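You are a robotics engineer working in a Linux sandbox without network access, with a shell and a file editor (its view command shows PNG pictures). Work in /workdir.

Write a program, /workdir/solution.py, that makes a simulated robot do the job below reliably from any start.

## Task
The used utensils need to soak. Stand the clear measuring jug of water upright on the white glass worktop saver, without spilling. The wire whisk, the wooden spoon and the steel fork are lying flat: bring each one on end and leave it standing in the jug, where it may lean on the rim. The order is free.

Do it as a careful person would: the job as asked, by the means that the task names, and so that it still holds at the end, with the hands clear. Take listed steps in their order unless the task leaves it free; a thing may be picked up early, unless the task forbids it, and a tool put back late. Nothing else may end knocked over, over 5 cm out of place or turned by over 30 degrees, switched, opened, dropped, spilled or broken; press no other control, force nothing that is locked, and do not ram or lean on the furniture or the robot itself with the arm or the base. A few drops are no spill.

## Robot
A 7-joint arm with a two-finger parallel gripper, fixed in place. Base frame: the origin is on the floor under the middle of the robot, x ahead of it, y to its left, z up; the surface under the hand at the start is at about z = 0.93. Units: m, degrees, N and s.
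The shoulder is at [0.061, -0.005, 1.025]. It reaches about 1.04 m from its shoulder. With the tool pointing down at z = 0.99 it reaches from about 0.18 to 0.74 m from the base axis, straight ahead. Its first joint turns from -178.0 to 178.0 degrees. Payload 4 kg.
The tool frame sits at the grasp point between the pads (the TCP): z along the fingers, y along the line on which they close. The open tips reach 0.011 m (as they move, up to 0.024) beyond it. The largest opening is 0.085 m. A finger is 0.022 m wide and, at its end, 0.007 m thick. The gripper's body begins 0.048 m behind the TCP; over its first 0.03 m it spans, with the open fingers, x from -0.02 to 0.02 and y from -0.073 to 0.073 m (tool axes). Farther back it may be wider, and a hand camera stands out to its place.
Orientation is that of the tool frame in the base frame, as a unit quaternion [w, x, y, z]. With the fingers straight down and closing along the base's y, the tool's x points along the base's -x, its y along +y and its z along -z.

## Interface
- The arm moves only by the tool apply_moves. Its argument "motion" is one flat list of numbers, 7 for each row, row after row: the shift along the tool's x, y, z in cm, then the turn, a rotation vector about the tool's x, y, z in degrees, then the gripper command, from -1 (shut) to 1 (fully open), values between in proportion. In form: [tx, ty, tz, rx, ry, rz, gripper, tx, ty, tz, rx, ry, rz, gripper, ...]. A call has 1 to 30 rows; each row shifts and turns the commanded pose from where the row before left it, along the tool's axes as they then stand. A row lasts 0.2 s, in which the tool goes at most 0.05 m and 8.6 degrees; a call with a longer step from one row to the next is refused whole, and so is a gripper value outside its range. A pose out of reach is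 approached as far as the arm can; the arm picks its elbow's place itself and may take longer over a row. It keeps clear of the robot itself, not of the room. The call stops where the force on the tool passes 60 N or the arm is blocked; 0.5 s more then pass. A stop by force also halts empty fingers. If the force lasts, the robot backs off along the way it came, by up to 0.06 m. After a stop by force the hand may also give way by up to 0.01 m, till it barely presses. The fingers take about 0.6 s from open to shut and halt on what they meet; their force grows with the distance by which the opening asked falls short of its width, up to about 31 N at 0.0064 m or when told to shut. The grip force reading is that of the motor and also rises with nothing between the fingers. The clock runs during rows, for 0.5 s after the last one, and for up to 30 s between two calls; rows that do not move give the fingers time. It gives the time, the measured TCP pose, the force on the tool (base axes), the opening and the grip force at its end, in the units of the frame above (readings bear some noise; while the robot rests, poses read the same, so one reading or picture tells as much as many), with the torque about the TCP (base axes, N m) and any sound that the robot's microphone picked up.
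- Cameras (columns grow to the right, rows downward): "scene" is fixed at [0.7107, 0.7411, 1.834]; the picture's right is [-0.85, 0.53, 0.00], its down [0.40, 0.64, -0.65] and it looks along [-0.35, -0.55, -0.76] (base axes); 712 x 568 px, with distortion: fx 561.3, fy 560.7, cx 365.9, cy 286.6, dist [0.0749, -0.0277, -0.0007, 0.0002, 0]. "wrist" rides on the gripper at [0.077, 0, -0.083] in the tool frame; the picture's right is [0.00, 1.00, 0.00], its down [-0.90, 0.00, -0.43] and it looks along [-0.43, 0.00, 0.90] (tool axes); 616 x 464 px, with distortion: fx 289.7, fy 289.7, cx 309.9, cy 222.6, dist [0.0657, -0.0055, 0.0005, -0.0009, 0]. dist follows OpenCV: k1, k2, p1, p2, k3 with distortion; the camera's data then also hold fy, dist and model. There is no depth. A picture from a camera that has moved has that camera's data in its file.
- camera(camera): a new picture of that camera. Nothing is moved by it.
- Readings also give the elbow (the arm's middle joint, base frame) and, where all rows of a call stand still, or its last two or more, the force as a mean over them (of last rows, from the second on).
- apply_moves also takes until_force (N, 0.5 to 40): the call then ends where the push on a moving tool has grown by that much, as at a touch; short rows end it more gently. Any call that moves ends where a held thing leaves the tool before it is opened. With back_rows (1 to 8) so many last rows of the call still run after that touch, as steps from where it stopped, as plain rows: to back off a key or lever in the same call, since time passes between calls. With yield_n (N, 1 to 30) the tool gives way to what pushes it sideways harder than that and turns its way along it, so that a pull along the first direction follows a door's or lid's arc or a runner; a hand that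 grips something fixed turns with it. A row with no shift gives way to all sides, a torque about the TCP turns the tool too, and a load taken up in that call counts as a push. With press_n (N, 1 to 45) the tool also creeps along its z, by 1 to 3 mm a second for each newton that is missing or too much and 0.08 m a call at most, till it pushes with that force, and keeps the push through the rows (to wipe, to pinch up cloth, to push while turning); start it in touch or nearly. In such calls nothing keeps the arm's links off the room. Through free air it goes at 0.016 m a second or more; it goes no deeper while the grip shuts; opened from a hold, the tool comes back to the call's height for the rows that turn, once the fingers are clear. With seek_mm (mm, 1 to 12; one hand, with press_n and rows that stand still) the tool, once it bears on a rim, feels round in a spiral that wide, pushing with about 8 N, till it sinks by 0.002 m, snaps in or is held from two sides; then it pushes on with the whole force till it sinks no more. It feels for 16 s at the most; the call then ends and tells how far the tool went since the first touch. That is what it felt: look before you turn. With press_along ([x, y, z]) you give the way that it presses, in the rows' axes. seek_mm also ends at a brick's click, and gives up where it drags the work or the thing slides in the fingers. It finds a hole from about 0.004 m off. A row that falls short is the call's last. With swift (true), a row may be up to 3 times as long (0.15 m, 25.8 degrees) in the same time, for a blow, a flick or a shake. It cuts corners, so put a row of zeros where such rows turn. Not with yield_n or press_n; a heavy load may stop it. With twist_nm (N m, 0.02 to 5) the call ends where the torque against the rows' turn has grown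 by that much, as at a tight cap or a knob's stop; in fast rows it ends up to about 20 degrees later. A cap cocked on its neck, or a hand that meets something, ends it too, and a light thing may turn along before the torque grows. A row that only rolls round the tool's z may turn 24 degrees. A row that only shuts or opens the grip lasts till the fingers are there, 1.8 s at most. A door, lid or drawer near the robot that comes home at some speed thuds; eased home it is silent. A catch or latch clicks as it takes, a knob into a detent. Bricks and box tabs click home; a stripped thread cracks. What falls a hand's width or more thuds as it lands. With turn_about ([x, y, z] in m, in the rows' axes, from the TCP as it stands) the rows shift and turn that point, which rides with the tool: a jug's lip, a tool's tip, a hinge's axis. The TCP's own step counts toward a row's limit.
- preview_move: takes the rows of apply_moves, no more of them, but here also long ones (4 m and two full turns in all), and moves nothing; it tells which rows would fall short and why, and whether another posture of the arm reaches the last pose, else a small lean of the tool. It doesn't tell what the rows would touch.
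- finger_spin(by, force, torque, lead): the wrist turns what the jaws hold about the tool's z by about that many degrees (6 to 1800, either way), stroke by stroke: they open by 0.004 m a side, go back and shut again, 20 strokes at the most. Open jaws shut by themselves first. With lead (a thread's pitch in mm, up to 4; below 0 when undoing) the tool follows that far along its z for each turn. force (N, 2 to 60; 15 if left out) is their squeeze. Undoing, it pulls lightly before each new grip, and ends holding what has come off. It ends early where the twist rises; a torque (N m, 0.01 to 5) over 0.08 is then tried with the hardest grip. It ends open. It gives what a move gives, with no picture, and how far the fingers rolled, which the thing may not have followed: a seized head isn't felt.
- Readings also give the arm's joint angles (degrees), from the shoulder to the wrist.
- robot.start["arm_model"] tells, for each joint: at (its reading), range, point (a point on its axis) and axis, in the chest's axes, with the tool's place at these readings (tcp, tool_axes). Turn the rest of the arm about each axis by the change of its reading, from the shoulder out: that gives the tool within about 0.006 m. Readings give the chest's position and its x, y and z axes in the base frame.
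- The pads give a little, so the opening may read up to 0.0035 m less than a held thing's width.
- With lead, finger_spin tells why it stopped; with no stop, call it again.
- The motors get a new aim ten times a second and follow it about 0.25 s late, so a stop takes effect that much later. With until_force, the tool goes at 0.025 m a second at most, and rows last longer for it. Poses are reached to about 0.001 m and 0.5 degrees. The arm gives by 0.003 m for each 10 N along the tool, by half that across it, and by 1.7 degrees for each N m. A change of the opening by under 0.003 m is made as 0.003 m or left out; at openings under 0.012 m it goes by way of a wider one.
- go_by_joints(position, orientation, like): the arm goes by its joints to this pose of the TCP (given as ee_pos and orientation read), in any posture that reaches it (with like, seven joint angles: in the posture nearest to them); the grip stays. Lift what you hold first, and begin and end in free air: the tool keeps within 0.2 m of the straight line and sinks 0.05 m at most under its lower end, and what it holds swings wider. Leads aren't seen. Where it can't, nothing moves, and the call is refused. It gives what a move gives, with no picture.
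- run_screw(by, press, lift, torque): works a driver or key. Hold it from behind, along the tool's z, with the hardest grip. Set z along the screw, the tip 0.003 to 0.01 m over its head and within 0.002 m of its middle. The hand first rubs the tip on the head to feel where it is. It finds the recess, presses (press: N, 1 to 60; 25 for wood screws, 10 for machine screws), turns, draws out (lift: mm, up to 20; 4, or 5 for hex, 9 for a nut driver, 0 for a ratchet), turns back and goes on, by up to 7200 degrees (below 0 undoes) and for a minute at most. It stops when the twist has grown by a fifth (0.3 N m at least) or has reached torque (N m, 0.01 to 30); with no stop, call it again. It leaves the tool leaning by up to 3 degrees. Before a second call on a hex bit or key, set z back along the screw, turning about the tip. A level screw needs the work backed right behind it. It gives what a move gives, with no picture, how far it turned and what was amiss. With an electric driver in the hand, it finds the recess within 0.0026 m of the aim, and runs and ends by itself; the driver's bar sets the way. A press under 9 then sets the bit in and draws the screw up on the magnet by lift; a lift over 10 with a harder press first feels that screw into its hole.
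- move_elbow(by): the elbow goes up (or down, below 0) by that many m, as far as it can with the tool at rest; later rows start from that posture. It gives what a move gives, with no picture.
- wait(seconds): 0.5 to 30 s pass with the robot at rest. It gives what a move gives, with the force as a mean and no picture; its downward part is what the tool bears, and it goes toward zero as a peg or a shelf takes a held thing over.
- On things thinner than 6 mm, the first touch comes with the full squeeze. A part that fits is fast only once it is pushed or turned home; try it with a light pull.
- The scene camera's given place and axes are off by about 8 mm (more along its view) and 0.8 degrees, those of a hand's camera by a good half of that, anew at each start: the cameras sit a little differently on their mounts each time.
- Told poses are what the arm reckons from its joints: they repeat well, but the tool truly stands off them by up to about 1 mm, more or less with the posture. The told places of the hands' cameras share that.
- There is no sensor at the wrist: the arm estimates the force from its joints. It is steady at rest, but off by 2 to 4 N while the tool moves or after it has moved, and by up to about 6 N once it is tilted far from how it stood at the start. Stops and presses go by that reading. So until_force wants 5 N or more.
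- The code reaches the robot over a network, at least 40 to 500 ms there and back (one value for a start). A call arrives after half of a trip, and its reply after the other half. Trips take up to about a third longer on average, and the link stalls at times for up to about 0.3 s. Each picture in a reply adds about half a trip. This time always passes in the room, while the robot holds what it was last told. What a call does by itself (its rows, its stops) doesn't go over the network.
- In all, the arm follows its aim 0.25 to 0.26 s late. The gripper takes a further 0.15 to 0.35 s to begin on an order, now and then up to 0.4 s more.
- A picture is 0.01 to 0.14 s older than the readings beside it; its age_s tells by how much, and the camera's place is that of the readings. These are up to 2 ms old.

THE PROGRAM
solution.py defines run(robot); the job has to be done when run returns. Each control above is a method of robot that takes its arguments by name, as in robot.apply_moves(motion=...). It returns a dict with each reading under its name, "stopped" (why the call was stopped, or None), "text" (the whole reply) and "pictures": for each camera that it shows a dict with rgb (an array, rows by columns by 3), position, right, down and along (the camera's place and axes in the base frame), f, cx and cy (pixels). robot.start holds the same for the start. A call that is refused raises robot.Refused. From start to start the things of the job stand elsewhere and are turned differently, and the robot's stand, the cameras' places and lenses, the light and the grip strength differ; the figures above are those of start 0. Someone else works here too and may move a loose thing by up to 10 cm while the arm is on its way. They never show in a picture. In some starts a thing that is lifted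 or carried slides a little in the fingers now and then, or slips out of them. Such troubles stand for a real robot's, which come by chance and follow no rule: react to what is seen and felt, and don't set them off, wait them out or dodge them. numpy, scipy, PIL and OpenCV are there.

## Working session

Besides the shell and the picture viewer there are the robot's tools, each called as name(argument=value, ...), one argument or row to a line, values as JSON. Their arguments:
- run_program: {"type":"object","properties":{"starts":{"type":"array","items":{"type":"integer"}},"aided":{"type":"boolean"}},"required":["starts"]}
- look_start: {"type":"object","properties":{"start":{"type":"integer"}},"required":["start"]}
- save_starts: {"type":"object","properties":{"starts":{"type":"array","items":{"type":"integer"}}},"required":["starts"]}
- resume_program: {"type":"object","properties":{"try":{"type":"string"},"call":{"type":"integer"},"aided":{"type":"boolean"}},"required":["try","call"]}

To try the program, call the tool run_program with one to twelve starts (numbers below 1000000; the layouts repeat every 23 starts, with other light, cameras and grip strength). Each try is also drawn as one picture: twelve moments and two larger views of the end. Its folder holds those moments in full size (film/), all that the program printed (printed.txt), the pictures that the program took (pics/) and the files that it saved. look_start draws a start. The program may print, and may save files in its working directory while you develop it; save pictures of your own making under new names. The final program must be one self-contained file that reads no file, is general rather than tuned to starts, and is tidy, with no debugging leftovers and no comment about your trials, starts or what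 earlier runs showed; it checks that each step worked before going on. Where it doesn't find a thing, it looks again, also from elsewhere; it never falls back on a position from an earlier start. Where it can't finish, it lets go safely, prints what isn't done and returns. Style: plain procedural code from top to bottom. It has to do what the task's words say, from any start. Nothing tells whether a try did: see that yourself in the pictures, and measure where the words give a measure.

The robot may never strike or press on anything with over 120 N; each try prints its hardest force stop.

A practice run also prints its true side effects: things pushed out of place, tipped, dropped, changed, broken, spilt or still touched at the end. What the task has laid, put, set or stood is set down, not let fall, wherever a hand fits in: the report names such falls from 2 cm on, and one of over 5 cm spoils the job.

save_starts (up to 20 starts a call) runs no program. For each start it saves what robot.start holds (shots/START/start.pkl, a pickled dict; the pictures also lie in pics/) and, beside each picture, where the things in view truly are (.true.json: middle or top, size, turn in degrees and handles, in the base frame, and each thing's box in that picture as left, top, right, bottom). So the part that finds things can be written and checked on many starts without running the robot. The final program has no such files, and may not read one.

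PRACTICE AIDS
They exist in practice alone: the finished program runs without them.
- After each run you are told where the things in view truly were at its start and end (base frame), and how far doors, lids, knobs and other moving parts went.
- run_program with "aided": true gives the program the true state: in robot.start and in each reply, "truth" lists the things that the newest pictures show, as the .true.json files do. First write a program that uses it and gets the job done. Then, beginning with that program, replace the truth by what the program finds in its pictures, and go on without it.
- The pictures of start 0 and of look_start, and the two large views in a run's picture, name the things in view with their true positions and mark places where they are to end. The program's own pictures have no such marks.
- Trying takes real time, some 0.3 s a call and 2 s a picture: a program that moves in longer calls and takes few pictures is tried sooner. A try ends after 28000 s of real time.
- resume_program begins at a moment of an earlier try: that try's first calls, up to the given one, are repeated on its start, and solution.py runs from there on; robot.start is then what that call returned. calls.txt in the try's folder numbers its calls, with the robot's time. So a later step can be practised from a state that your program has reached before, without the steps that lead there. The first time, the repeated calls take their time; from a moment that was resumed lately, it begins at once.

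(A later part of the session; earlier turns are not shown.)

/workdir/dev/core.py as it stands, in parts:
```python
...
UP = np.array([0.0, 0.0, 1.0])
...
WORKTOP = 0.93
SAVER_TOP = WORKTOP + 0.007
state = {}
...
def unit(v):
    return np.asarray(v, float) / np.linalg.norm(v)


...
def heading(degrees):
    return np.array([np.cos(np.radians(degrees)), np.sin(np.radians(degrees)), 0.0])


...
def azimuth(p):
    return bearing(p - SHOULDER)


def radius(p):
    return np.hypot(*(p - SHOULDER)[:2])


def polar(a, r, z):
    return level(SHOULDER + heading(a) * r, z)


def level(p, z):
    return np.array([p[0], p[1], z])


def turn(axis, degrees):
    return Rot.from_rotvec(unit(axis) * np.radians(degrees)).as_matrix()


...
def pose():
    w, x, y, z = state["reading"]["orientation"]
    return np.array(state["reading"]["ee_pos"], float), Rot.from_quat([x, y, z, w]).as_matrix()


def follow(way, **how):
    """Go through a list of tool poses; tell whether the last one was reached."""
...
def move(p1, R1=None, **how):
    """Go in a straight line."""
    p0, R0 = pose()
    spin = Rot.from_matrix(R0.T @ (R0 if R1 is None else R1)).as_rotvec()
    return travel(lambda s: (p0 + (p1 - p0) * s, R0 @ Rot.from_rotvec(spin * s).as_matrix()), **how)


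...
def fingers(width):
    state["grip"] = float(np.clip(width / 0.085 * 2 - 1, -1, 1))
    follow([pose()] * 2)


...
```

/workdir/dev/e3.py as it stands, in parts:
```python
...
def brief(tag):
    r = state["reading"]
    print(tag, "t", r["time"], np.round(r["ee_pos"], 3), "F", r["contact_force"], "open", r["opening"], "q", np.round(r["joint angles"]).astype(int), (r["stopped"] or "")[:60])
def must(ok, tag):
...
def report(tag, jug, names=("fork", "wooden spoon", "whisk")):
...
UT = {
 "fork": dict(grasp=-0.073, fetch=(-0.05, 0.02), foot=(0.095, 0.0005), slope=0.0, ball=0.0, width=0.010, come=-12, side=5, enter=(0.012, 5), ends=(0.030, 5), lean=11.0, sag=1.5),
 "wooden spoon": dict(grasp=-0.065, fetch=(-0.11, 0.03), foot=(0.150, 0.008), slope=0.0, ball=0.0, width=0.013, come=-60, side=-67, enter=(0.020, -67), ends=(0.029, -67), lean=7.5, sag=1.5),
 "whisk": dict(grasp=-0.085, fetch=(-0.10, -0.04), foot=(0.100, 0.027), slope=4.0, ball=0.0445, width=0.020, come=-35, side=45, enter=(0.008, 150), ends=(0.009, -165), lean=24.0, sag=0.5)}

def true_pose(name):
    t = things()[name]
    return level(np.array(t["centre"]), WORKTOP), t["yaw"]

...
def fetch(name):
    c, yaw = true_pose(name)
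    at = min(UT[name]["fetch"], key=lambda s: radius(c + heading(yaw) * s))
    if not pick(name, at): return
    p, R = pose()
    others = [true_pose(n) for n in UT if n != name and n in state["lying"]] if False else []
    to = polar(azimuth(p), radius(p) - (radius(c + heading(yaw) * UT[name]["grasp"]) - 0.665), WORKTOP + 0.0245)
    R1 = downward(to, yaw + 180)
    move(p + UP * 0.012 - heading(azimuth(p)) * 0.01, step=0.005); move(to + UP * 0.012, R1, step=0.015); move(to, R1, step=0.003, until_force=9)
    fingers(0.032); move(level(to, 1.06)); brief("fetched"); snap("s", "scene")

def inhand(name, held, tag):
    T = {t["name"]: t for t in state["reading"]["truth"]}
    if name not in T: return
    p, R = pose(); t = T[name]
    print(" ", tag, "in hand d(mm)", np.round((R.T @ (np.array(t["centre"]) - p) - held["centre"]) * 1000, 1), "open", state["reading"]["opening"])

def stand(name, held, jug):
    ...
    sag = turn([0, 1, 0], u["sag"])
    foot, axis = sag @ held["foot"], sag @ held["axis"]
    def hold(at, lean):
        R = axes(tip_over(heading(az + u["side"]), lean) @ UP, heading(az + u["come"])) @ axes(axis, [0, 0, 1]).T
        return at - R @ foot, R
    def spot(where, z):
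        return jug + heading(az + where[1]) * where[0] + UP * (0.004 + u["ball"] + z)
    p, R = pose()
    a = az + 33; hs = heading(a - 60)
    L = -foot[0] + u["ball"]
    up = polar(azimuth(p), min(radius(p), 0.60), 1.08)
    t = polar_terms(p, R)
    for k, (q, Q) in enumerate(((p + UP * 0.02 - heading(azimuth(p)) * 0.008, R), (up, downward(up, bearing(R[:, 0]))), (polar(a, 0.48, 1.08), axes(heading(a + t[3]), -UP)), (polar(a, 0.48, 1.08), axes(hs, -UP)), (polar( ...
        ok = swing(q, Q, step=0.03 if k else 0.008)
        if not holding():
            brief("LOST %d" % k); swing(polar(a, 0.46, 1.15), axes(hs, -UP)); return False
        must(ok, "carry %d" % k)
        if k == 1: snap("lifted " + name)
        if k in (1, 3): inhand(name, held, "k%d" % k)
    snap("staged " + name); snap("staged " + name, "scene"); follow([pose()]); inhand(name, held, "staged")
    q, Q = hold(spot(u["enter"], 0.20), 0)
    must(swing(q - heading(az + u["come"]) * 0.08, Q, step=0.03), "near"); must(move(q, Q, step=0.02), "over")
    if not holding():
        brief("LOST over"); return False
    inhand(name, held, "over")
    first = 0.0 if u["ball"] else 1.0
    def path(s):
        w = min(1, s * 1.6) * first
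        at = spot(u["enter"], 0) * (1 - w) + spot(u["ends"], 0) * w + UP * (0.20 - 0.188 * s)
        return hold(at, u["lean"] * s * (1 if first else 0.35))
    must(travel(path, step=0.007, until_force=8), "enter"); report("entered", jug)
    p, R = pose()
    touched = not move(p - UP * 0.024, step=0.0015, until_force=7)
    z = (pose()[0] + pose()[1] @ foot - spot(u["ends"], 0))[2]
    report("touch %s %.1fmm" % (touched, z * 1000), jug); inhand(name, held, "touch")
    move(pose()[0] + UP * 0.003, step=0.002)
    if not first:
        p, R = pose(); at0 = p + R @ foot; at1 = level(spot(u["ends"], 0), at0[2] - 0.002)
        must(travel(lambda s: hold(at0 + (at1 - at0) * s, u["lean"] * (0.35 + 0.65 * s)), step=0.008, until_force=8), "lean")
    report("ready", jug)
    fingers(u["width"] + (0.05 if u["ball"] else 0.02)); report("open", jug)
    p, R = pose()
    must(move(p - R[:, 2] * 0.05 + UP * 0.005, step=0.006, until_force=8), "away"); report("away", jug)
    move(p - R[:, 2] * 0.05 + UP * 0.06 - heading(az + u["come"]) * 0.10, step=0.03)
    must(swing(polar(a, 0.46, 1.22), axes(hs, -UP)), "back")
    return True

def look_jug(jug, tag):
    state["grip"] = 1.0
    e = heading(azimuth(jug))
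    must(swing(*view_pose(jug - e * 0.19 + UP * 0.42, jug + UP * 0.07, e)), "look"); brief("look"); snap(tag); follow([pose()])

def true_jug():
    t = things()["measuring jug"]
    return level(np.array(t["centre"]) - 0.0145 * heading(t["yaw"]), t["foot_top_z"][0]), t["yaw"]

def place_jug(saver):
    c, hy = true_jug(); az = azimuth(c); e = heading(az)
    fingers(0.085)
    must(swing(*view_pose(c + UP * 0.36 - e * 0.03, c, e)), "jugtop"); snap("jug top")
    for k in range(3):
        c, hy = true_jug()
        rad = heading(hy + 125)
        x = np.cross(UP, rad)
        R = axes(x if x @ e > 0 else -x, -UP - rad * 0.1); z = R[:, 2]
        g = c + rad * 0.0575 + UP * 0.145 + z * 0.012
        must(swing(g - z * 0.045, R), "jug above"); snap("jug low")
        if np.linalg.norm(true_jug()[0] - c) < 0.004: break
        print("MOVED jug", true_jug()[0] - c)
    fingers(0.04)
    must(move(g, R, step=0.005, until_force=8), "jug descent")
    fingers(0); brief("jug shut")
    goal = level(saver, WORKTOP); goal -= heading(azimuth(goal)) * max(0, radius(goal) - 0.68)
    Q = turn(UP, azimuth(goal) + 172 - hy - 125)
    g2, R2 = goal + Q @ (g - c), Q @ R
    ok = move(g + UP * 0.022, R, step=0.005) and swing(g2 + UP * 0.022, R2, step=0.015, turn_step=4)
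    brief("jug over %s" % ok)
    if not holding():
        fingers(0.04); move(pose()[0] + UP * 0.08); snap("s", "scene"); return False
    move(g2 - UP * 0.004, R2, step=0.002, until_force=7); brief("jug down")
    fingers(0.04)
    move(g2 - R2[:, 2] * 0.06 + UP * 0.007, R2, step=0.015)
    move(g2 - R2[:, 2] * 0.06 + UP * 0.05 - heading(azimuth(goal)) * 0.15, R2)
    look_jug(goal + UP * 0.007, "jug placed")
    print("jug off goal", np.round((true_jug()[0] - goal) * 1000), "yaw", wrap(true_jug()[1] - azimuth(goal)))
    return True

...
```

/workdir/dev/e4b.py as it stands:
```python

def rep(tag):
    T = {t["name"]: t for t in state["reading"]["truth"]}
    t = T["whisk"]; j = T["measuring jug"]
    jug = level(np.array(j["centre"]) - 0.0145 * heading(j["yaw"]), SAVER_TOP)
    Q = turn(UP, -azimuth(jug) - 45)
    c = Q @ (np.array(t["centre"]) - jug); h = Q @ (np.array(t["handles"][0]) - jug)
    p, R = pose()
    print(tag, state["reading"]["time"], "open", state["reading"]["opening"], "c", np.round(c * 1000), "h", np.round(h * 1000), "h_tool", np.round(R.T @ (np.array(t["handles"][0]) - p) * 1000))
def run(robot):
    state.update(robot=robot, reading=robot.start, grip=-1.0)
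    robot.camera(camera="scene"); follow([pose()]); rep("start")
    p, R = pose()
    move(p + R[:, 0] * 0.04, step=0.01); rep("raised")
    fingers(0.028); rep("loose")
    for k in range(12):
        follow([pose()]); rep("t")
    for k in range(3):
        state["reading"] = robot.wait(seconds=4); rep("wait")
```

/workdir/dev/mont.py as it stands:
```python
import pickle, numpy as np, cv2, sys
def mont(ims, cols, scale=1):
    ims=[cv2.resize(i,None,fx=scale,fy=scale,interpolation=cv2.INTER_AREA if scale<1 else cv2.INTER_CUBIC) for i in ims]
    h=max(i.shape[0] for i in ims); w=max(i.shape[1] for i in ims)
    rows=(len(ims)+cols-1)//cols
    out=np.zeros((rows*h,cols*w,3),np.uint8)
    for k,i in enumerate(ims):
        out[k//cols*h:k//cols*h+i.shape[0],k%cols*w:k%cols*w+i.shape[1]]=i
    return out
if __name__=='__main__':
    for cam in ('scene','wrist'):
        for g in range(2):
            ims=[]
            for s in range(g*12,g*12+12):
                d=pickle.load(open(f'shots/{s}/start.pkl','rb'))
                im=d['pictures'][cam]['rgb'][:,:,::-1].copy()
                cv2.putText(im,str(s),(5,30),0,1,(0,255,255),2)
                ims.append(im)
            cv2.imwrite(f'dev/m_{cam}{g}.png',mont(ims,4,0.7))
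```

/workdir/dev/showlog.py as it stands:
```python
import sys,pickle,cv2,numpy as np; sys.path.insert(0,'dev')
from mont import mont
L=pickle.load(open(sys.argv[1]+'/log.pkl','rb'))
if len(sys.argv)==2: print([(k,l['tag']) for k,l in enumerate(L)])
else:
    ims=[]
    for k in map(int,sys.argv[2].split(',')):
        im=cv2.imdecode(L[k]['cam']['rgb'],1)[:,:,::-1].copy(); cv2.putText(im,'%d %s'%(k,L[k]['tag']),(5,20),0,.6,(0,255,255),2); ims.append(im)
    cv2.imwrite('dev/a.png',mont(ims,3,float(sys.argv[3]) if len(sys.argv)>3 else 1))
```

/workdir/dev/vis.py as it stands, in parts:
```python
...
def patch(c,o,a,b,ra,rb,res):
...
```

```bash
cd /workdir && python3 - <<'E'
s=open('dev/e4b.py').read()
i=s.index('    p, R = pose()\n    move')
open('dev/e4c.py','w').write(s[:i]+'''    state["reading"] = robot.wait(seconds=28); rep("held")
    fingers(0.085); rep("open")
    for k in range(10):
        follow([pose()]); rep("t")
    p, R = pose()
    move(p - R[:, 2] * 0.05, step=0.02); rep("away")
    for k in range(6):
        follow([pose()]); rep("t")
    state["reading"] = robot.wait(seconds=10); rep("wait")
''')
E
cat dev/core.py dev/e4c.py > solution.py; grep -n "whisk\|wh " runs/006_start4/printed.txt | tail -6 | cut -c1-200; tail -5 runs/006_start4/calls.txt; grep "wh " runs/007_start4/printed.txt | tail -12 | cut -c1-160
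```

```text
66:    upright whisk [0.594, 0.133, 1.254] [0.289, 0.056, 0.053] yaw -24.0 tilt 91 [1.11, 1.399] [[0.603, 0.125, 1.335]]
70:    in whisk [0.693, -0.161, 1.092] [0.289, 0.056, 0.053] yaw -62.0 tilt 110 [0.947, 1.237] [[0.687, -0.146, 1.172]]
73:    bottom whisk [0.695, -0.161, 1.077] [0.289, 0.056, 0.053] yaw -60.0 tilt 111 [0.933, 1.222] [[0.688, -0.146, 1.157]]
76:    released whisk [0.682, -0.165, 1.093] [0.289, 0.056, 0.053] yaw -68.0 tilt 115 [0.96, 1.226] [[0.674, -0.115, 1.157]]
81:    later whisk [0.683, -0.164, 1.093] [0.289, 0.056, 0.053] yaw -68.0 tilt 115 [0.96, 1.226] [[0.675, -0.115, 1.157]]
86:    end whisk [0.684, -0.164, 1.093] [0.289, 0.056, 0.053] yaw -69.0 tilt 114 [0.96, 1.225] [[0.677, -0.113, 1.156]]
115 163.2 s apply_moves
116 164.1 s move_elbow
117 164.1 s camera
118 184.7 s wait
119 184.8 s camera
```

resume_program(
  try="011_start14",
  call=138,
  aided=true,
)

```text
start 14: the program ran to its end; ended at 302 s after 22 calls; force stops 0; side effects: none; picture: runs/014_start14/film.png
truly, at the start (base frame, m): measuring jug middle [0.424, -0.161, 1.002], turned -17.0 degrees; glass worktop saver middle [0.768, -0.175, 0.933], turned -179.0 degrees; whisk middle [0.561, 0.13, 0.957], turned 19.0 degrees; wooden spoon middle [0.49, 0.323, 0.938], turned -4.0 degrees; fork middle [0.571, 0.467, 0.935], turned -113.0 degrees
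truly, at the end (base frame, m): measuring jug middle [0.733, -0.154, 1.009], turned 34.0 degrees; glass worktop saver middle [0.768, -0.175, 0.933], turned -179.0 degrees; whisk middle [0.743, -0.135, 1.065], turned -140.0 degrees; wooden spoon middle [0.731, -0.212, 1.086], turned 101.0 degrees; fork middle [0.757, -0.167, 1.033], turned 143.0 degrees; blind slat middle [1.045, -0.09, 1.2], turned to 0.0 degrees (shut -2.0, open 62.0); blind slat middle [1.045, -0.09, 1.244], turned to 0.0 degrees (shut -2.0, open 62.0); blind slat middle [1.045, -0.09, 1.288], turned to 0.0 degrees (shut -2.0, open 62.0); blind slat middle [1.045, -0.09, 1.332], turned to 0.0 degrees (shut -2.0, open 62.0); blind slat middle [1.045, -0.09, 1.376], turned to 0.0 degrees (shut -2.0, open 62.0); blind slat middle [1.045, -0.09, 1.42], turned to 0.0 degrees (shut -2.0, open 62.0); blind slat middle [1.045, -0.09, 1.464], turned to 0.0 degrees (shut -2.0, open 62.0)
truly, parts that move: blind slat turns from -2 (shut) to 62 (open) degrees: 0 at the start, 0 to 0 on the way, 0 at the end; blind slat turns from -2 (shut) to 62 (open) degrees: 0 at the start, 0 to 0 on the way, 0 at the end; blind slat turns from -2 (shut) to 62 (open) degrees: 0 at the start, 0 to 0 on the way, 0 at the end; blind slat turns from -2 (shut) to 62 (open) degrees: 0 at the start, 0 to 0 on the way, 0 at the end; blind slat turns from -2 (shut) to 62 (open) degrees: 0 at the start, 0 to 0 on the way, 0 at the end; blind slat turns from -2 (shut) to 62 (open) degrees: 0 at the start, 0 to 0 on the way, 0 at the end; blind slat turns from -2 (shut) to 62 (open) degrees: 0 at the start, 0 to 0 on the way, 0 at the end
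start 247.1 open 0.0204 c [ 31.  13. 140.] h [ 66.   5. 213.] h_tool [-7. -1. 11.]
held 275.7 open 0.0204 c [ 31.  13. 140.] h [ 66.   5. 213.] h_tool [-7. -1. 11.]
open 277.5 open 0.0848 c [ 44.  19. 152.] h [ 97.  19. 213.] h_tool [  7. -30.   2.]
t 278.4 open 0.0848 c [ 33.  14. 129.] h [ 75.  11. 198.] h_tool [-16. -16.   6.]
t 279.2 open 0.0848 c [ 33.  12. 128.] h [ 76.   6. 197.] h_tool [-17. -16.  11.]
t 280.1 open 0.0848 c [ 33.  12. 128.] h [ 76.   6. 197.] h_tool [-17. -16.  11.]
t 280.9 open 0.0848 c [ 33.  12. 128.] h [ 76.   6. 197.] h_tool [-17. -16.  11.]
t 281.7 open 0.0848 c [ 33.  12. 128.] h [ 76.   6. 197.] h_tool [-17. -16.  11.]
t 282.5 open 0.0848 c [ 33.  12. 128.] h [ 76.   6. 197.] h_tool [-17. -16.  11.]
t 283.3 open 0.0848 c [ 33.  12. 128.] h [ 76.   6. 197.] h_tool [-17. -16.  11.]
t 284.1 open 0.0848 c [ 33.  12. 128.] h [ 76.   6. 197.] h_tool [-17. -16.  11.]
t 284.9 open 0.0848 c [ 33.  12. 128.] h [ 76.   6. 197.] h_tool [-17. -16.  11.]
t 285.7 open 0.0848 c [ 33.  12. 128.] h [ 76.   6. 197.] h_tool [-17. -16.  11.]
away 286.9 open 0.0848 c [ 33.  12. 128.] h [ 76.   6. 197.] h_tool [-17. -16.  62.]
t 287.6 open 0.0848 c [ 33.  12. 128.] h [ 76.   6. 197.] h_tool [-17. -16.  61.]
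t 288.4 open 0.0848 c [ 33.  12. 128.] h [ 76.   6. 197.] h_tool [-17. -16.  61.]
t 289.3 open 0.0848 c [ 33.  12. 128.] h [ 76.   6. 197.] h_tool [-17. -16.  61.]
t 290.1 open 0.0848 c [ 33.  12. 128.] h [ 76.   6. 197.] h_tool [-17. -16.  61.]
t 290.9 open 0.0848 c [ 33.  12. 128.] h [ 76.   6. 197.] h_tool [-17. -16.  61.]
t 291.7 open 0.0848 c [ 33.  12. 128.] h [ 76.   6. 197.] h_tool [-17. -16.  61.]
wait 302.2 open 0.0848 c [ 33.  12. 128.] h [ 76.   6. 197.] h_tool [-17. -16.  61.]
```

```bash
cd /workdir
sed -n 60,78p runs/011_start14/calls.txt | tr '\n' ';'; cat > dev/e4d.py <<'E'

def rep(tag):
    T = {t["name"]: t for t in state["reading"]["truth"]}
    t = T["fork"]; j = T["measuring jug"]
    jug = level(np.array(j["centre"]) - 0.0145 * heading(j["yaw"]), SAVER_TOP)
    Q = turn(UP, -azimuth(jug) + 12)
    p, R = pose(); r = state["reading"]
    print(tag, "fork", np.round(Q @ (np.array(t["centre"]) - jug) * 1000), t["foot_top_z"], "tcp", np.round(Q @ (p - jug) * 1000), "z", np.round(Q @ R[:, 2], 2), "F", np.round(Q @ r["contact_force"], 1), "T", np.round(Q @ r["torque"], 2), j["tilt"])
def run(robot):
    state.update(robot=robot, reading=robot.start, grip=-1.0)
    robot.camera(camera="scene"); follow([pose()]); rep("start")
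    for k in range(9):
        p, R = pose(); follow([(p - UP * 0.002, R)] * 3); rep("d")
        if state["reading"]["contact_force"][2] > 14: break
    robot.camera(camera="scene")
E
cat dev/core.py dev/e4d.py > solution.py
```

```text
60 94.5 s apply_moves;61 95.9 s apply_moves;62 96.0 s camera;63 98.6 s apply_moves;64 101.4 s apply_moves;65 104.4 s apply_moves;66 104.5 s camera;67 104.7 s camera;68 105.5 s apply_moves;69 108.6 s apply_moves;70 110.2 s apply_moves;71 118.5 s apply_moves;72 121.1 s apply_moves;73 122.1 s apply_moves;74 123.5 s apply_moves;75 126.2 s apply_moves;76 127.5 s apply_moves;77 132.1 s apply_moves;78 134.5 s apply_moves;
```

resume_program(
  try="011_start14",
  call=71,
  aided=true,
)

```text
start 14: the program ran to its end; ended at 130 s after 12 calls; force stops 0; side effects: fork1 is still touched; jug is still touched; picture: runs/015_start14/film.png
truly, at the start (base frame, m): measuring jug middle [0.424, -0.161, 1.002], turned -17.0 degrees; glass worktop saver middle [0.768, -0.175, 0.933], turned -179.0 degrees; whisk middle [0.561, 0.13, 0.957], turned 19.0 degrees; wooden spoon middle [0.49, 0.323, 0.938], turned -4.0 degrees; fork middle [0.571, 0.467, 0.935], turned -113.0 degrees
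truly, at the end (base frame, m): measuring jug middle [0.733, -0.154, 1.01], turned 34.0 degrees; glass worktop saver middle [0.768, -0.175, 0.933], turned -179.0 degrees; whisk middle [0.561, 0.13, 0.957], turned 19.0 degrees; wooden spoon middle [0.49, 0.323, 0.938], turned -4.0 degrees; fork middle [0.756, -0.161, 1.039], turned 163.0 degrees; blind slat middle [1.045, -0.09, 1.2], turned to 0.0 degrees (shut -2.0, open 62.0); blind slat middle [1.045, -0.09, 1.244], turned to 0.0 degrees (shut -2.0, open 62.0); blind slat middle [1.045, -0.09, 1.288], turned to 0.0 degrees (shut -2.0, open 62.0); blind slat middle [1.045, -0.09, 1.332], turned to 0.0 degrees (shut -2.0, open 62.0); chopping board middle [0.921, -0.505, 1.096], turned 180.0 degrees; blind slat middle [1.045, -0.09, 1.376], turned to 0.0 degrees (shut -2.0, open 62.0); lower microwave door middle [0.575, -0.513, 1.062], turned to 0.0 degrees (shut 0.0, open 100.0); blind slat middle [1.045, -0.09, 1.42], turned to 0.0 degrees (shut -2.0, open 62.0); upper microwave door middle [0.614, -0.516, 1.314], turned to 0.0 degrees (shut 0.0, open 100.0)
truly, parts that move: upper microwave door turns from 0 (shut) to 100 (open) degrees: 0 at the start, 0 to 0 on the way, 0 at the end; lower microwave door turns from 0 (shut) to 100 (open) degrees: 0 at the start, 0 to 0 on the way, 0 at the end; blind slat turns from -2 (shut) to 62 (open) degrees: 0 at the start, 0 to 0 on the way, 0 at the end; blind slat turns from -2 (shut) to 62 (open) degrees: 0 at the start, 0 to 0 on the way, 0 at the end; blind slat turns from -2 (shut) to 62 (open) degrees: 0 at the start, 0 to 0 on the way, 0 at the end; blind slat turns from -2 (shut) to 62 (open) degrees: 0 at the start, 0 to 0 on the way, 0 at the end; blind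 slat turns from -2 (shut) to 62 (open) degrees: 0 at the start, 0 to 0 on the way, 0 at the end; blind slat turns from -2 (shut) to 62 (open) degrees: 0 at the start, 0 to 0 on the way, 0 at the end
start fork [ 32.  16. 110.] [0.954, 1.141] tcp [ 35.  19. 186.] z [ 0.98 -0.01 -0.2 ] F [-1.  -0.5  0.8] T [-0.04 -0.13 -0.03] 0
d fork [ 32.  16. 108.] [0.952, 1.139] tcp [ 35.  19. 184.] z [ 0.98 -0.01 -0.2 ] F [-1.4 -0.3  0.6] T [-0.09 -0.25 -0.03] 0
d fork [ 32.  16. 106.] [0.95, 1.137] tcp [ 35.  19. 182.] z [ 0.98 -0.01 -0.2 ] F [-0.8 -0.7  0.8] T [-0.08 -0.27  0.01] 0
d fork [ 32.  17. 105.] [0.948, 1.135] tcp [ 35.  19. 180.] z [ 0.98 -0.01 -0.21] F [-0.4  0.   1.9] T [-0.13 -0.17 -0.11] 0
d fork [ 32.  17. 104.] [0.948, 1.134] tcp [ 35.  19. 180.] z [ 0.98 -0.01 -0.21] F [0.2 0.3 4.3] T [-0.14  0.02 -0.16] 0
d fork [ 32.  17. 104.] [0.947, 1.134] tcp [ 35.  19. 179.] z [ 0.98 -0.01 -0.21] F [0.1 0.4 6.6] T [-0.13  0.27 -0.14] 0
d fork [ 31.  16. 103.] [0.947, 1.133] tcp [ 35.  19. 179.] z [ 0.98 -0.01 -0.22] F [0.2 0.7 8.1] T [-0.18  0.42 -0.19] 0
d fork [ 31.  16. 103.] [0.947, 1.133] tcp [ 36.  19. 179.] z [ 0.98 -0.01 -0.22] F [ 0.1  1.1 10.4] T [-0.19  0.64 -0.19] 0
d fork [ 31.  16. 103.] [0.946, 1.133] tcp [ 36.  19. 178.] z [ 0.98 -0.01 -0.22] F [ 0.6  0.8 11.9] T [-0.16  0.78 -0.14] 0
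d fork [ 31.  16. 102.] [0.946, 1.132] tcp [ 36.  19. 178.] z [ 0.97 -0.01 -0.22] F [ 1.2  0.6 14.3] T [-0.14  1.03 -0.17] 0
```

```bash
cd /workdir
python3 dev/showlog.py runs/011_start14 5,7,10,11,21,39,14,19,28 0.9
```

```text
(no output)
```

View /workdir/dev/a.png

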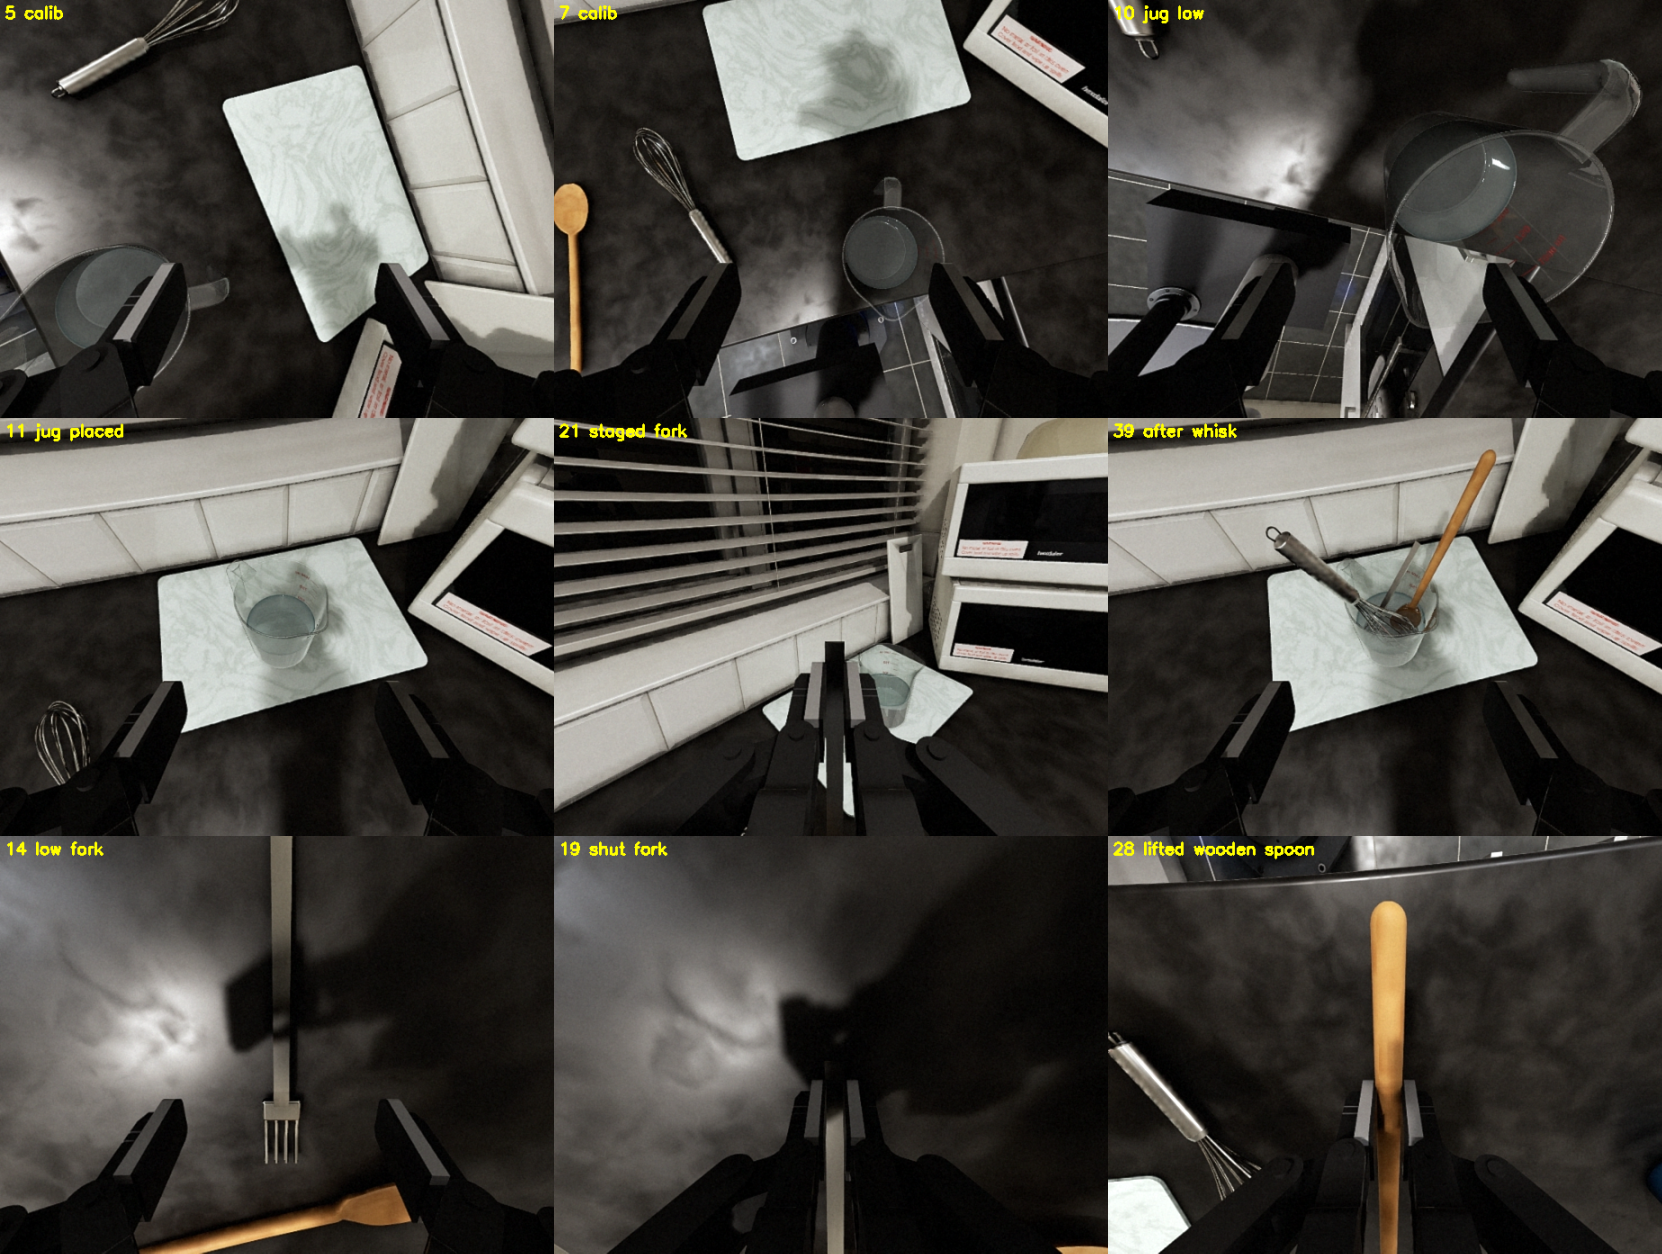

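```bash
cd /workdir && python3 - <<'E'
s=open('dev/e3.py').read()
i=s.index('UT = {'); j=s.index('def true_pose')
s=s[:i]+'''UT = {
 "wooden spoon": dict(grasp=-0.065, fetch=(-0.11, 0.03), foot=(0.150, 0.008), slope=0.0, ball=0.0, width=0.013, come=-12, side=-10, enter=(0.015, -10), ends=(0.029, -10), lean=7.5, sag=1.0),
 "fork": dict(grasp=-0.073, fetch=(-0.05, 0.02), foot=(0.095, 0.0005), slope=0.0, ball=0.0, width=0.010, come=-60, side=120, enter=(0.018, 120), ends=(0.031, 120), lean=6.0, sag=1.0),
 "whisk": dict(grasp=-0.085, fetch=(-0.10, -0.04), foot=(0.100, 0.027), slope=4.0, ball=0.0445, width=0.020, come=-36, side=54, enter=(0.008, -126), ends=(0.010, -126), lean=26.0, sag=0.5)}

'''+s[j:]
s=s.replace('hs = heading(a - 60)','hs = heading(a - 45)').replace('fingers(u["width"] + (0.05 if u["ball"] else 0.02))','fingers(0.085 if u["ball"] else 0.04)')
s=s.replace('''    to = polar(azimuth(p), radius(p) - (radius(c + heading(yaw) * UT[name]["grasp"]) - 0.665), WORKTOP + 0.0245)
''','''    g = c + heading(yaw) * UT[name]["grasp"]; d = unit(level(state["jug0"] - g, 0))
    s = next(s for s in np.arange(0, 0.5, 0.005) if radius(g + d * s) < 0.65)
    to = level(p + d * s, WORKTOP + 0.0245)
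''').replace('move(p + UP * 0.012 - heading(azimuth(p)) * 0.01, step=0.005); move(to + UP * 0.012, R1, step=0.015)','move(p + UP * 0.012 - heading(azimuth(p)) * 0.01, step=0.005); move(to + UP * 0.012, R1, step=0.015)')
s=s.replace('c, hy = true_jug(); az = azimuth(c); e = heading(az)','c, hy = true_jug(); az = azimuth(c); e = heading(az); state["jug0"] = c')
s=s.replace('azimuth(goal) + 172','azimuth(goal) + 178').replace('spot(u["enter"], 0.20), 0)','spot(u["enter"], 0.21), 0)').replace('(0.20 - 0.188 * s)','(0.21 - 0.198 * s)')
s=s.replace('if k in (1, 3): inhand(name, held, "k%d" % k)','pass').replace('; report("entered", jug)','').replace('    report("ready", jug)\n','').replace('; report("away", jug)','')
s=s.replace('''    p, R = pose(); t = T[name]
    print(''','''    p, R = pose(); t = T[name]
    if np.linalg.norm(R.T @ (np.array(t["centre"]) - p) - held["centre"]) > 0.003: print(''')
s=s.replace(' brief("look");','').replace('; brief("jug down")','').replace('"t", r["time"], np.round(r["ee_pos"], 3)','np.round(r["ee_pos"], 3)')
s=s.replace('''    move(p - R[:, 2] * 0.05 + UP * 0.06''','''    move(p - R[:, 2] * 0.05 + UP * 0.08''')
open('dev/e3.py','w').write(s)
E
cat dev/core.py dev/e3.py > solution.py
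```

```text
(no output)
```

run_program(
  starts=[0,9,21],
  aided=true,
)

```text
start 0: the program ran to its end; ended at 255 s after 137 calls; force stops 0; side effects: none; picture: runs/016_start0/film.png
truly, at the start (base frame, m): measuring jug middle [0.408, 0.009, 1.002], turned 86.0 degrees; glass worktop saver middle [0.668, -0.225, 0.933], turned -179.0 degrees; whisk middle [0.241, 0.098, 0.957], turned 89.0 degrees; wooden spoon middle [0.411, 0.317, 0.938], turned 0.0 degrees; fork middle [0.308, 0.537, 0.935], turned 176.0 degrees
truly, at the end (base frame, m): measuring jug middle [0.682, -0.217, 1.009], turned 33.0 degrees; glass worktop saver middle [0.668, -0.225, 0.933], turned -179.0 degrees; whisk middle [0.694, -0.201, 1.065], turned -138.0 degrees; wooden spoon middle [0.714, -0.251, 1.088], turned 148.0 degrees; fork middle [0.658, -0.177, 1.035], turned -80.0 degrees; upper microwave door middle [0.514, -0.566, 1.314], turned to 0.0 degrees (shut 0.0, open 100.0); blind slat middle [0.945, -0.14, 1.2], turned to 0.0 degrees (shut -2.0, open 62.0); lower microwave door middle [0.475, -0.564, 1.062], turned to 0.0 degrees (shut 0.0, open 100.0)
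truly, parts that move: upper microwave door turns from 0 (shut) to 100 (open) degrees: 0 at the start, 0 to 0 on the way, 0 at the end; lower microwave door turns from 0 (shut) to 100 (open) degrees: 0 at the start, 0 to 0 on the way, 0 at the end; lower microwave power dial turns from 0 (shut) to 180 (open) degrees: 180 at the start, 180 to 180 on the way, 180 at the end; blind slat turns from -2 (shut) to 62 (open) degrees: 0 at the start, 0 to 0 on the way, 0 at the end; blind slat turns from -2 (shut) to 62 (open) degrees: 0 at the start, 0 to 0 on the way, 0 at the end; blind slat turns from -2 (shut) to 62 (open) degrees: 0 at the start, 0 to 0 on the way, 0 at the end; blind slat turns from -2 (shut) to 62 (open) degrees: 0 at the start, 0 to 0 on the way, 0 at the end; blind slat turns from -2 (shut) to 62 (open) degrees: 0 at the start, 0 to 0 on the way, 0 at the end
jug shut [ 0.359 -0.035  1.063] F [0.0, -0.2, 0.7] open 0.0036 q [-24  -3 -13 107  -4  73 -47] 
jug over True [ 0.616 -0.203  1.085] F [1.0, -0.7, -5.8] open 0.0036 q [-21  36  -2  49   1  89 -93] 
jug off goal [2. 0. 7.] yaw 53.30778919810217
MOVED wooden spoon [ 0.07  -0.003  0.   ]
shut wooden spoon [0.416 0.314 0.954] F [1.7, -0.9, 2.6] open 0.0124 q [ 19  31 -35  88  19  66 122] 
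touch True -0.9mm F[1.2, -3.4, 2.7] | wo r48 a-10 z152 lean10 to-9 | jug [0 0] 0
open F[0.6, -3.6, 1.2] | wo r51 a-10 z151 lean11 to-11 | jug [0 0] 0
after F[1.4, -2.0, 1.9] | wo r51 a-10 z151 lean11 to-11 | jug [0 0] 0
shut fork [0.381 0.532 0.954] F [-0.2, -1.2, 1.7] open 0.0088 q [ 55  48 -10  50   7  82 -66] 
touch True 0.5mm F[1.9, -3.0, 1.4] | fo r46 a123 z99 ft[  3 194] | wo r51 a-10 z151 lean11 to-11 | jug [0 0] 0
open F[0.6, -2.6, 0.3] | fo r49 a124 z98 ft[  3 193] | wo r51 a-10 z151 lean11 to-11 | jug [0 0] 0
after F[-0.1, -2.6, 1.2] | fo r49 a124 z98 ft[  3 193] | wo r51 a-10 z151 lean11 to-11 | jug [0 0] 0
shut whisk [0.24  0.012 0.954] F [0.4, -0.9, 3.8] open 0.0204 q [-29 -12 -26 134  -6  57 -84] 
touch True -1.1mm F[-0.1, -4.1, 2.0] | fo r49 a124 z98 ft[  3 193] | wo r51 a-10 z151 lean12 to-15 | wh r10 a98 z146 lean11 to27 | jug [0 0] 0
open F[-0.6, -4.2, 0.6] | fo r49 a124 z98 ft[  3 193] | wo r51 a-10 z151 lean12 to-15 | wh r47 a68 z151 lean42 to51 | jug [0 0] 0
after F[1.1, -2.4, 0.7] | fo r49 a124 z98 ft[  3 193] | wo r51 a-10 z151 lean12 to-15 | wh r34 a65 z128 lean32 to45 | jug [0 0] 0
end F[1.3, -2.3, 0.9] | fo r49 a124 z98 ft[  3 193] | wo r51 a-10 z151 lean12 to-15 | wh r34 a65 z128 lean32 to45 | jug [0 0] 0

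start 9: the program ran to its end; ended at 332 s after 171 calls; force stops 0; side effects: none; picture: runs/016_start9/film.png
truly, at the start (base frame, m): measuring jug middle [0.359, -0.275, 1.002], turned 10.0 degrees; glass worktop saver middle [0.668, -0.225, 0.933], turned -179.0 degrees; whisk middle [0.42, 0.121, 0.957], turned 2.0 degrees; wooden spoon middle [0.457, 0.319, 0.938], turned -132.0 degrees; fork middle [0.513, 0.479, 0.935], turned -178.0 degrees
truly, at the end (base frame, m): measuring jug middle [0.682, -0.219, 1.009], turned 34.0 degrees; glass worktop saver middle [0.668, -0.225, 0.933], turned -179.0 degrees; whisk middle [0.694, -0.205, 1.065], turned -139.0 degrees; wooden spoon middle [0.713, -0.254, 1.089], turned 154.0 degrees; fork middle [0.661, -0.179, 1.035], turned -81.0 degrees; upper microwave door middle [0.514, -0.566, 1.314], turned to 0.0 degrees (shut 0.0, open 100.0); blind slat middle [0.945, -0.14, 1.2], turned to 0.0 degrees (shut -2.0, open 62.0); lower microwave door middle [0.475, -0.564, 1.062], turned to 0.0 degrees (shut 0.0, open 100.0)
truly, parts that move: upper microwave door turns from 0 (shut) to 100 (open) degrees: 0 at the start, 0 to 0 on the way, 0 at the end; lower microwave door turns from 0 (shut) to 100 (open) degrees: 0 at the start, 0 to 0 on the way, 0 at the end; lower microwave power dial turns from 0 (shut) to 180 (open) degrees: 180 at the start, 180 to 180 on the way, 180 at the end; lower microwave timer dial turns from 0 (shut) to 300 (open) degrees: 0 at the start, 0 to 0 on the way, 0 at the end; blind slat turns from -2 (shut) to 62 (open) degrees: 0 at the start, 0 to 0 on the way, 0 at the end; blind slat turns from -2 (shut) to 62 (open) degrees: 0 at the start,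 0 to 0 on the way, 0 at the end; blind slat turns from -2 (shut) to 62 (open) degrees: 0 at the start, 0 to 0 on the way, 0 at the end; blind slat turns from -2 (shut) to 62 (open) degrees: 0 at the start, 0 to 0 on the way, 0 at the end
jug shut [ 0.305 -0.237  1.063] F [1.0, 0.9, 2.2] open 0.0036 q [-16   0  28 103   0  71  89] 
jug over True [ 0.616 -0.206  1.086] F [-0.8, 1.2, -6.1] open 0.0028 q [-12  36  18  50 -11  90  94] 
jug off goal [ 2. -2.  7.] yaw 54.30778919810217
MOVED wooden spoon [-0.066  0.016  0.   ]
shut wooden spoon [0.424 0.386 0.954] F [1.5, -0.1, 1.9] open 0.0123 q [ 38  35 -14  76   9  70  -6] 
  staged in hand d(mm) [-0.1  1.2  5.1] open 0.012
  over in hand d(mm) [1.  0.7 4.2] open 0.012
touch True 0.6mm F[-0.1, 1.7, 0.4] | wo r50 a-11 z153 lean6 to-6 | jug [0 0] 0
  touch in hand d(mm) [1.  0.8 3.7] open 0.012
open F[0.0, 1.8, -0.6] | wo r50 a-11 z152 lean8 to-9 | jug [0 0] 0
after F[0.1, 1.4, -1.0] | wo r50 a-11 z152 lean8 to-9 | jug [0 0] 0
shut fork [0.494 0.479 0.954] F [1.0, 1.5, 2.4] open 0.0087 q [ 46  53  -7  41   6  87 -48] 
fetched [0.471 0.407 1.06 ] F [-0.4, 0.4, -0.3] open 0.0319 q [ 41  39  -8  48   5  93 -45] 
shut fork [0.576 0.474 0.955] F [1.2, 1.1, 1.2] open 0.0092 q [ 41  60  -6  24   5  92 -42] 
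LOST 2 [0.531 0.302 1.08 ] F [-0.2, 1.4, -0.7] open 0.0 q [ 30  36  -5  50   3  94 -42] stopped in row 5: the held thing left the tool; the commande
after F[-0.2, 1.4, -0.2] | wo r50 a-11 z152 lean8 to-9 | jug [0 0] 0
shut fork [0.525 0.34  0.954] F [0.9, 2.1, 1.2] open 0.0087 q [ 32  41  -8  64   5  75 -42] 
  over in hand d(mm) [-3.4  0.   1.5] open 0.0087
touch True 4.6mm F[-0.8, 0.8, 0.3] | fo r46 a122 z99 ft[  3 194] | wo r50 a-11 z152 lean8 to-9 | jug [0 0] 0
  touch in hand d(mm) [-3.   0.9  1. ] open 0.0087
open F[-0.3, 0.5, -0.5] | fo r49 a121 z98 ft[  3 193] | wo r51 a-12 z152 lean7 to-3 | jug [0 0] 0
after F[-1.0, 2.5, 0.5] | fo r49 a121 z98 ft[  3 193] | wo r51 a-12 z152 lean7 to-3 | jug [0 0] 0
shut whisk [0.336 0.118 0.954] F [1.0, 0.5, 3.1] open 0.0204 q [ 13   6 -11 119   1  55 157] 
  staged in hand d(mm) [-1.1  0.7  3.1] open 0.0204
touch True -0.2mm F[0.8, 0.6, -0.9] | fo r49 a121 z98 ft[  3 193] | wo r51 a-12 z152 lean7 to-3 | wh r10 a92 z147 lean10 to29 | jug [0 0] 0
  touch in hand d(mm) [-0.2  0.1  3.2] open 0.0204
open F[-0.9, 0.5, -0.2] | fo r49 a121 z98 ft[  3 193] | wo r51 a-12 z152 lean7 to-3 | wh r48 a68 z151 lean42 to50 | jug [0 0] 0
after F[-0.3, 0.4, -0.2] | fo r49 a121 z98 ft[  3 193] | wo r51 a-12 z152 lean8 to-9 | wh r33 a63 z128 lean33 to45 | jug [0 0] 0
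end F[-0.2, 0.3, 0.0] | fo r49 a121 z98 ft[  3 193] | wo r51 a-12 z152 lean8 to-9 | wh r33 a63 z128 lean33 to45 | jug [0 0] 0

start 21: the program ran to its end; ended at 263 s after 134 calls; force stops 0; side effects: none; picture: runs/016_start21/film.png
truly, at the start (base frame, m): measuring jug middle [0.127, -0.354, 1.002], turned 121.0 degrees; glass worktop saver middle [0.384, -0.631, 0.933], turned 136.0 degrees; whisk middle [0.392, -0.16, 0.956], turned -43.0 degrees; wooden spoon middle [0.513, -0.104, 0.938], turned -50.0 degrees; fork middle [0.634, 0.039, 0.935], turned -38.0 degrees; upper microwave door middle [0.034, -0.764, 1.314], turned to 0.0 degrees (shut 0.0, open 100.0); lower microwave door middle [0.008, -0.735, 1.062], turned to 0.0 degrees (shut 0.0, open 100.0)
truly, at the end (base frame, m): measuring jug middle [0.385, -0.608, 1.009], turned -11.0 degrees; glass worktop saver middle [0.384, -0.631, 0.933], turned 136.0 degrees; whisk middle [0.405, -0.603, 1.064], turned 180.0 degrees; wooden spoon middle [0.387, -0.653, 1.087], turned 105.0 degrees; fork middle [0.399, -0.566, 1.036], turned -123.0 degrees; upper microwave door middle [0.034, -0.764, 1.314], turned to 0.0 degrees (shut 0.0, open 100.0); lower microwave door middle [0.008, -0.735, 1.062], turned to 0.0 degrees (shut 0.0, open 100.0)
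truly, parts that move: upper microwave door turns from 0 (shut) to 100 (open) degrees: 0 at the start, 0 to 0 on the way, 0 at the end; lower microwave door turns from 0 (shut) to 100 (open) degrees: 0 at the start, 0 to 0 on the way, 0 at the end; blind slat turns from -2 (shut) to 62 (open) degrees: 0 at the start, 0 to 0 on the way, 0 at the end; blind slat turns from -2 (shut) to 62 (open) degrees: 0 at the start, 0 to 0 on the way, 0 at the end; blind slat turns from -2 (shut) to 62 (open) degrees: 0 at the start, 0 to 0 on the way, 0 at the end; blind slat turns from -2 (shut) to 62 (open) degrees: 0 at the start, 0 to 0 on the way, 0 at the end; blind slat turns from -2 (shut) to 62 (open) degrees: 0 at the start, 0 to 0 on the way, 0 at the end; blind slat turns from -2 (shut) to 62 (open) degrees: 0 at the start, 0 to 0 on the way, 0 at the end
jug shut [ 0.112 -0.418  1.063] F [2.3, -1.5, -0.3] open 0.0039 q [-80  19   6  81  -5  85  63] 
jug over True [ 0.347 -0.552  1.083] F [0.3, -0.3, -5.0] open 0.0039 q [-53  43  30  38 -21  97 -84] 
jug off goal [ 0. -0.  7.] yaw 51.82083094684123
shut wooden spoon [ 0.472 -0.054  0.954] F [1.6, -0.4, 1.6] open 0.0125 q [ -8  20  -1 100   0  60 137] 
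touch True -3.6mm F[-0.5, -0.5, 1.6] | wo r48 a-7 z152 lean9 to-15 | jug [0 0] 0
  touch in hand d(mm) [ 2.1 -2.4 -0.7] open 0.012
open F[-0.2, -0.8, 0.4] | wo r50 a-8 z150 lean12 to-9 | jug [0 0] 0
after F[0.2, -2.2, -0.4] | wo r50 a-8 z150 lean12 to-9 | jug [0 0] 0
shut fork [0.577 0.084 0.954] F [0.9, -2.0, 3.5] open 0.0088 q [ -8  37 -30  77  18  71 119] 
touch True 2.2mm F[-0.1, 1.2, 0.1] | fo r47 a117 z99 ft[  3 194] | wo r50 a-8 z150 lean12 to-9 | jug [0 0] 0
open F[-0.7, 2.3, -2.0] | fo r48 a117 z99 ft[  4 194] | wo r50 a-8 z150 lean12 to-9 | jug [0 0] 0
after F[-1.0, -0.4, -0.1] | fo r48 a117 z99 ft[  4 194] | wo r50 a-8 z150 lean12 to-9 | jug [0 0] 0
shut whisk [ 0.329 -0.102  0.954] F [0.5, -0.8, 4.3] open 0.0203 q [-16   4   6 121  -1  55 159] 
touch True 0.4mm F[-0.9, 1.2, -2.0] | fo r48 a117 z99 ft[  3 194] | wo r50 a-8 z150 lean13 to-10 | wh r11 a104 z147 lean12 to25 | jug [0 0] 0
open F[-1.7, 1.0, -1.1] | fo r48 a117 z99 ft[  3 194] | wo r50 a-8 z150 lean13 to-14 | wh r47 a68 z152 lean42 to50 | jug [0 0] 0
after F[-1.1, -2.2, -0.7] | fo r48 a117 z99 ft[  3 194] | wo r50 a-8 z150 lean13 to-14 | wh r34 a67 z127 lean32 to45 | jug [0 0] 0
end F[-1.2, -2.1, -0.5] | fo r48 a117 z99 ft[  3 194] | wo r50 a-8 z150 lean13 to-14 | wh r34 a67 z127 lean32 to45 | jug [0 0] 0
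```

```bash
cd /workdir
python3 - <<'E'
import pickle,numpy as np
S=set()
for s in range(40):
    d=pickle.load(open(f'/workdir/shots/{s}/start.pkl','rb')); c=d['pictures']['wrist']
    S.add((c['f'],c['cx'],c['cy'],tuple(c['dist']),c['rgb'].shape))
print(S)
E
cat > dev/data.py <<'E'
import pickle,glob,cv2,numpy as np
def runs(pat='runs/*'): return sorted(f[:-8] for f in glob.glob('/workdir/'+pat+'/log.pkl'))
def load(run):
    L=pickle.load(open(run+'/log.pkl','rb'))
    for l in L:
        l['cam']['rgb']=cv2.imdecode(l['cam']['rgb'],1)
        l['T']={t['name']:t for t in l['truth']}
    return L
E
python3 - <<'E'
import sys; sys.path.insert(0,'/workdir/dev')
from data import *; from vis import *; from mont import mont
ims=[]
for run in runs()[:4]:
    L=load(run); row=[]
    l=[l for l in L if l['tag']=='jug top'][0]; t=l['T']['measuring jug']; u=hd(t['yaw']); v=hd(t['yaw']+90); c=np.array(t['centre'])-.0145*u
    for h in (0.145,0.066):
        c[2]=.93+h; ims.append(patch(l['cam'],c,u,v,(-.09,.12),(-.08,.08),.0005))
    l=[l for l in L if l['tag']=='jug placed'][0]; t=l['T']['measuring jug']; u=hd(t['yaw']); v=hd(t['yaw']+90); c=np.array(t['centre'])-.0145*u
    for h in (0.145,0.066):
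        c[2]=.937+h; ims.append(patch(l['cam'],c,u,v,(-.09,.12),(-.08,.08),.0005))
cv2.imwrite('/workdir/dev/a.png',mont(ims,4))
E
```

```text
{(289.7, 309.9, 222.6, (np.float64(0.0657), np.float64(-0.0055), np.float64(0.0005), np.float64(-0.0009), np.float64(0.0)), (464, 616, 3))}Traceback (most recent call last):
  File "<stdin>", line 5, in <module>
  File "/workdir/dev/vis.py", line 3, in load
    c=json.load(open(f[:-4]+'.json'))
                ~~~~^^^^^^^^^^^^^^^^
FileNotFoundError: [Errno 2] No such file or directory: '/workdir/runs/011_sta.json'
```

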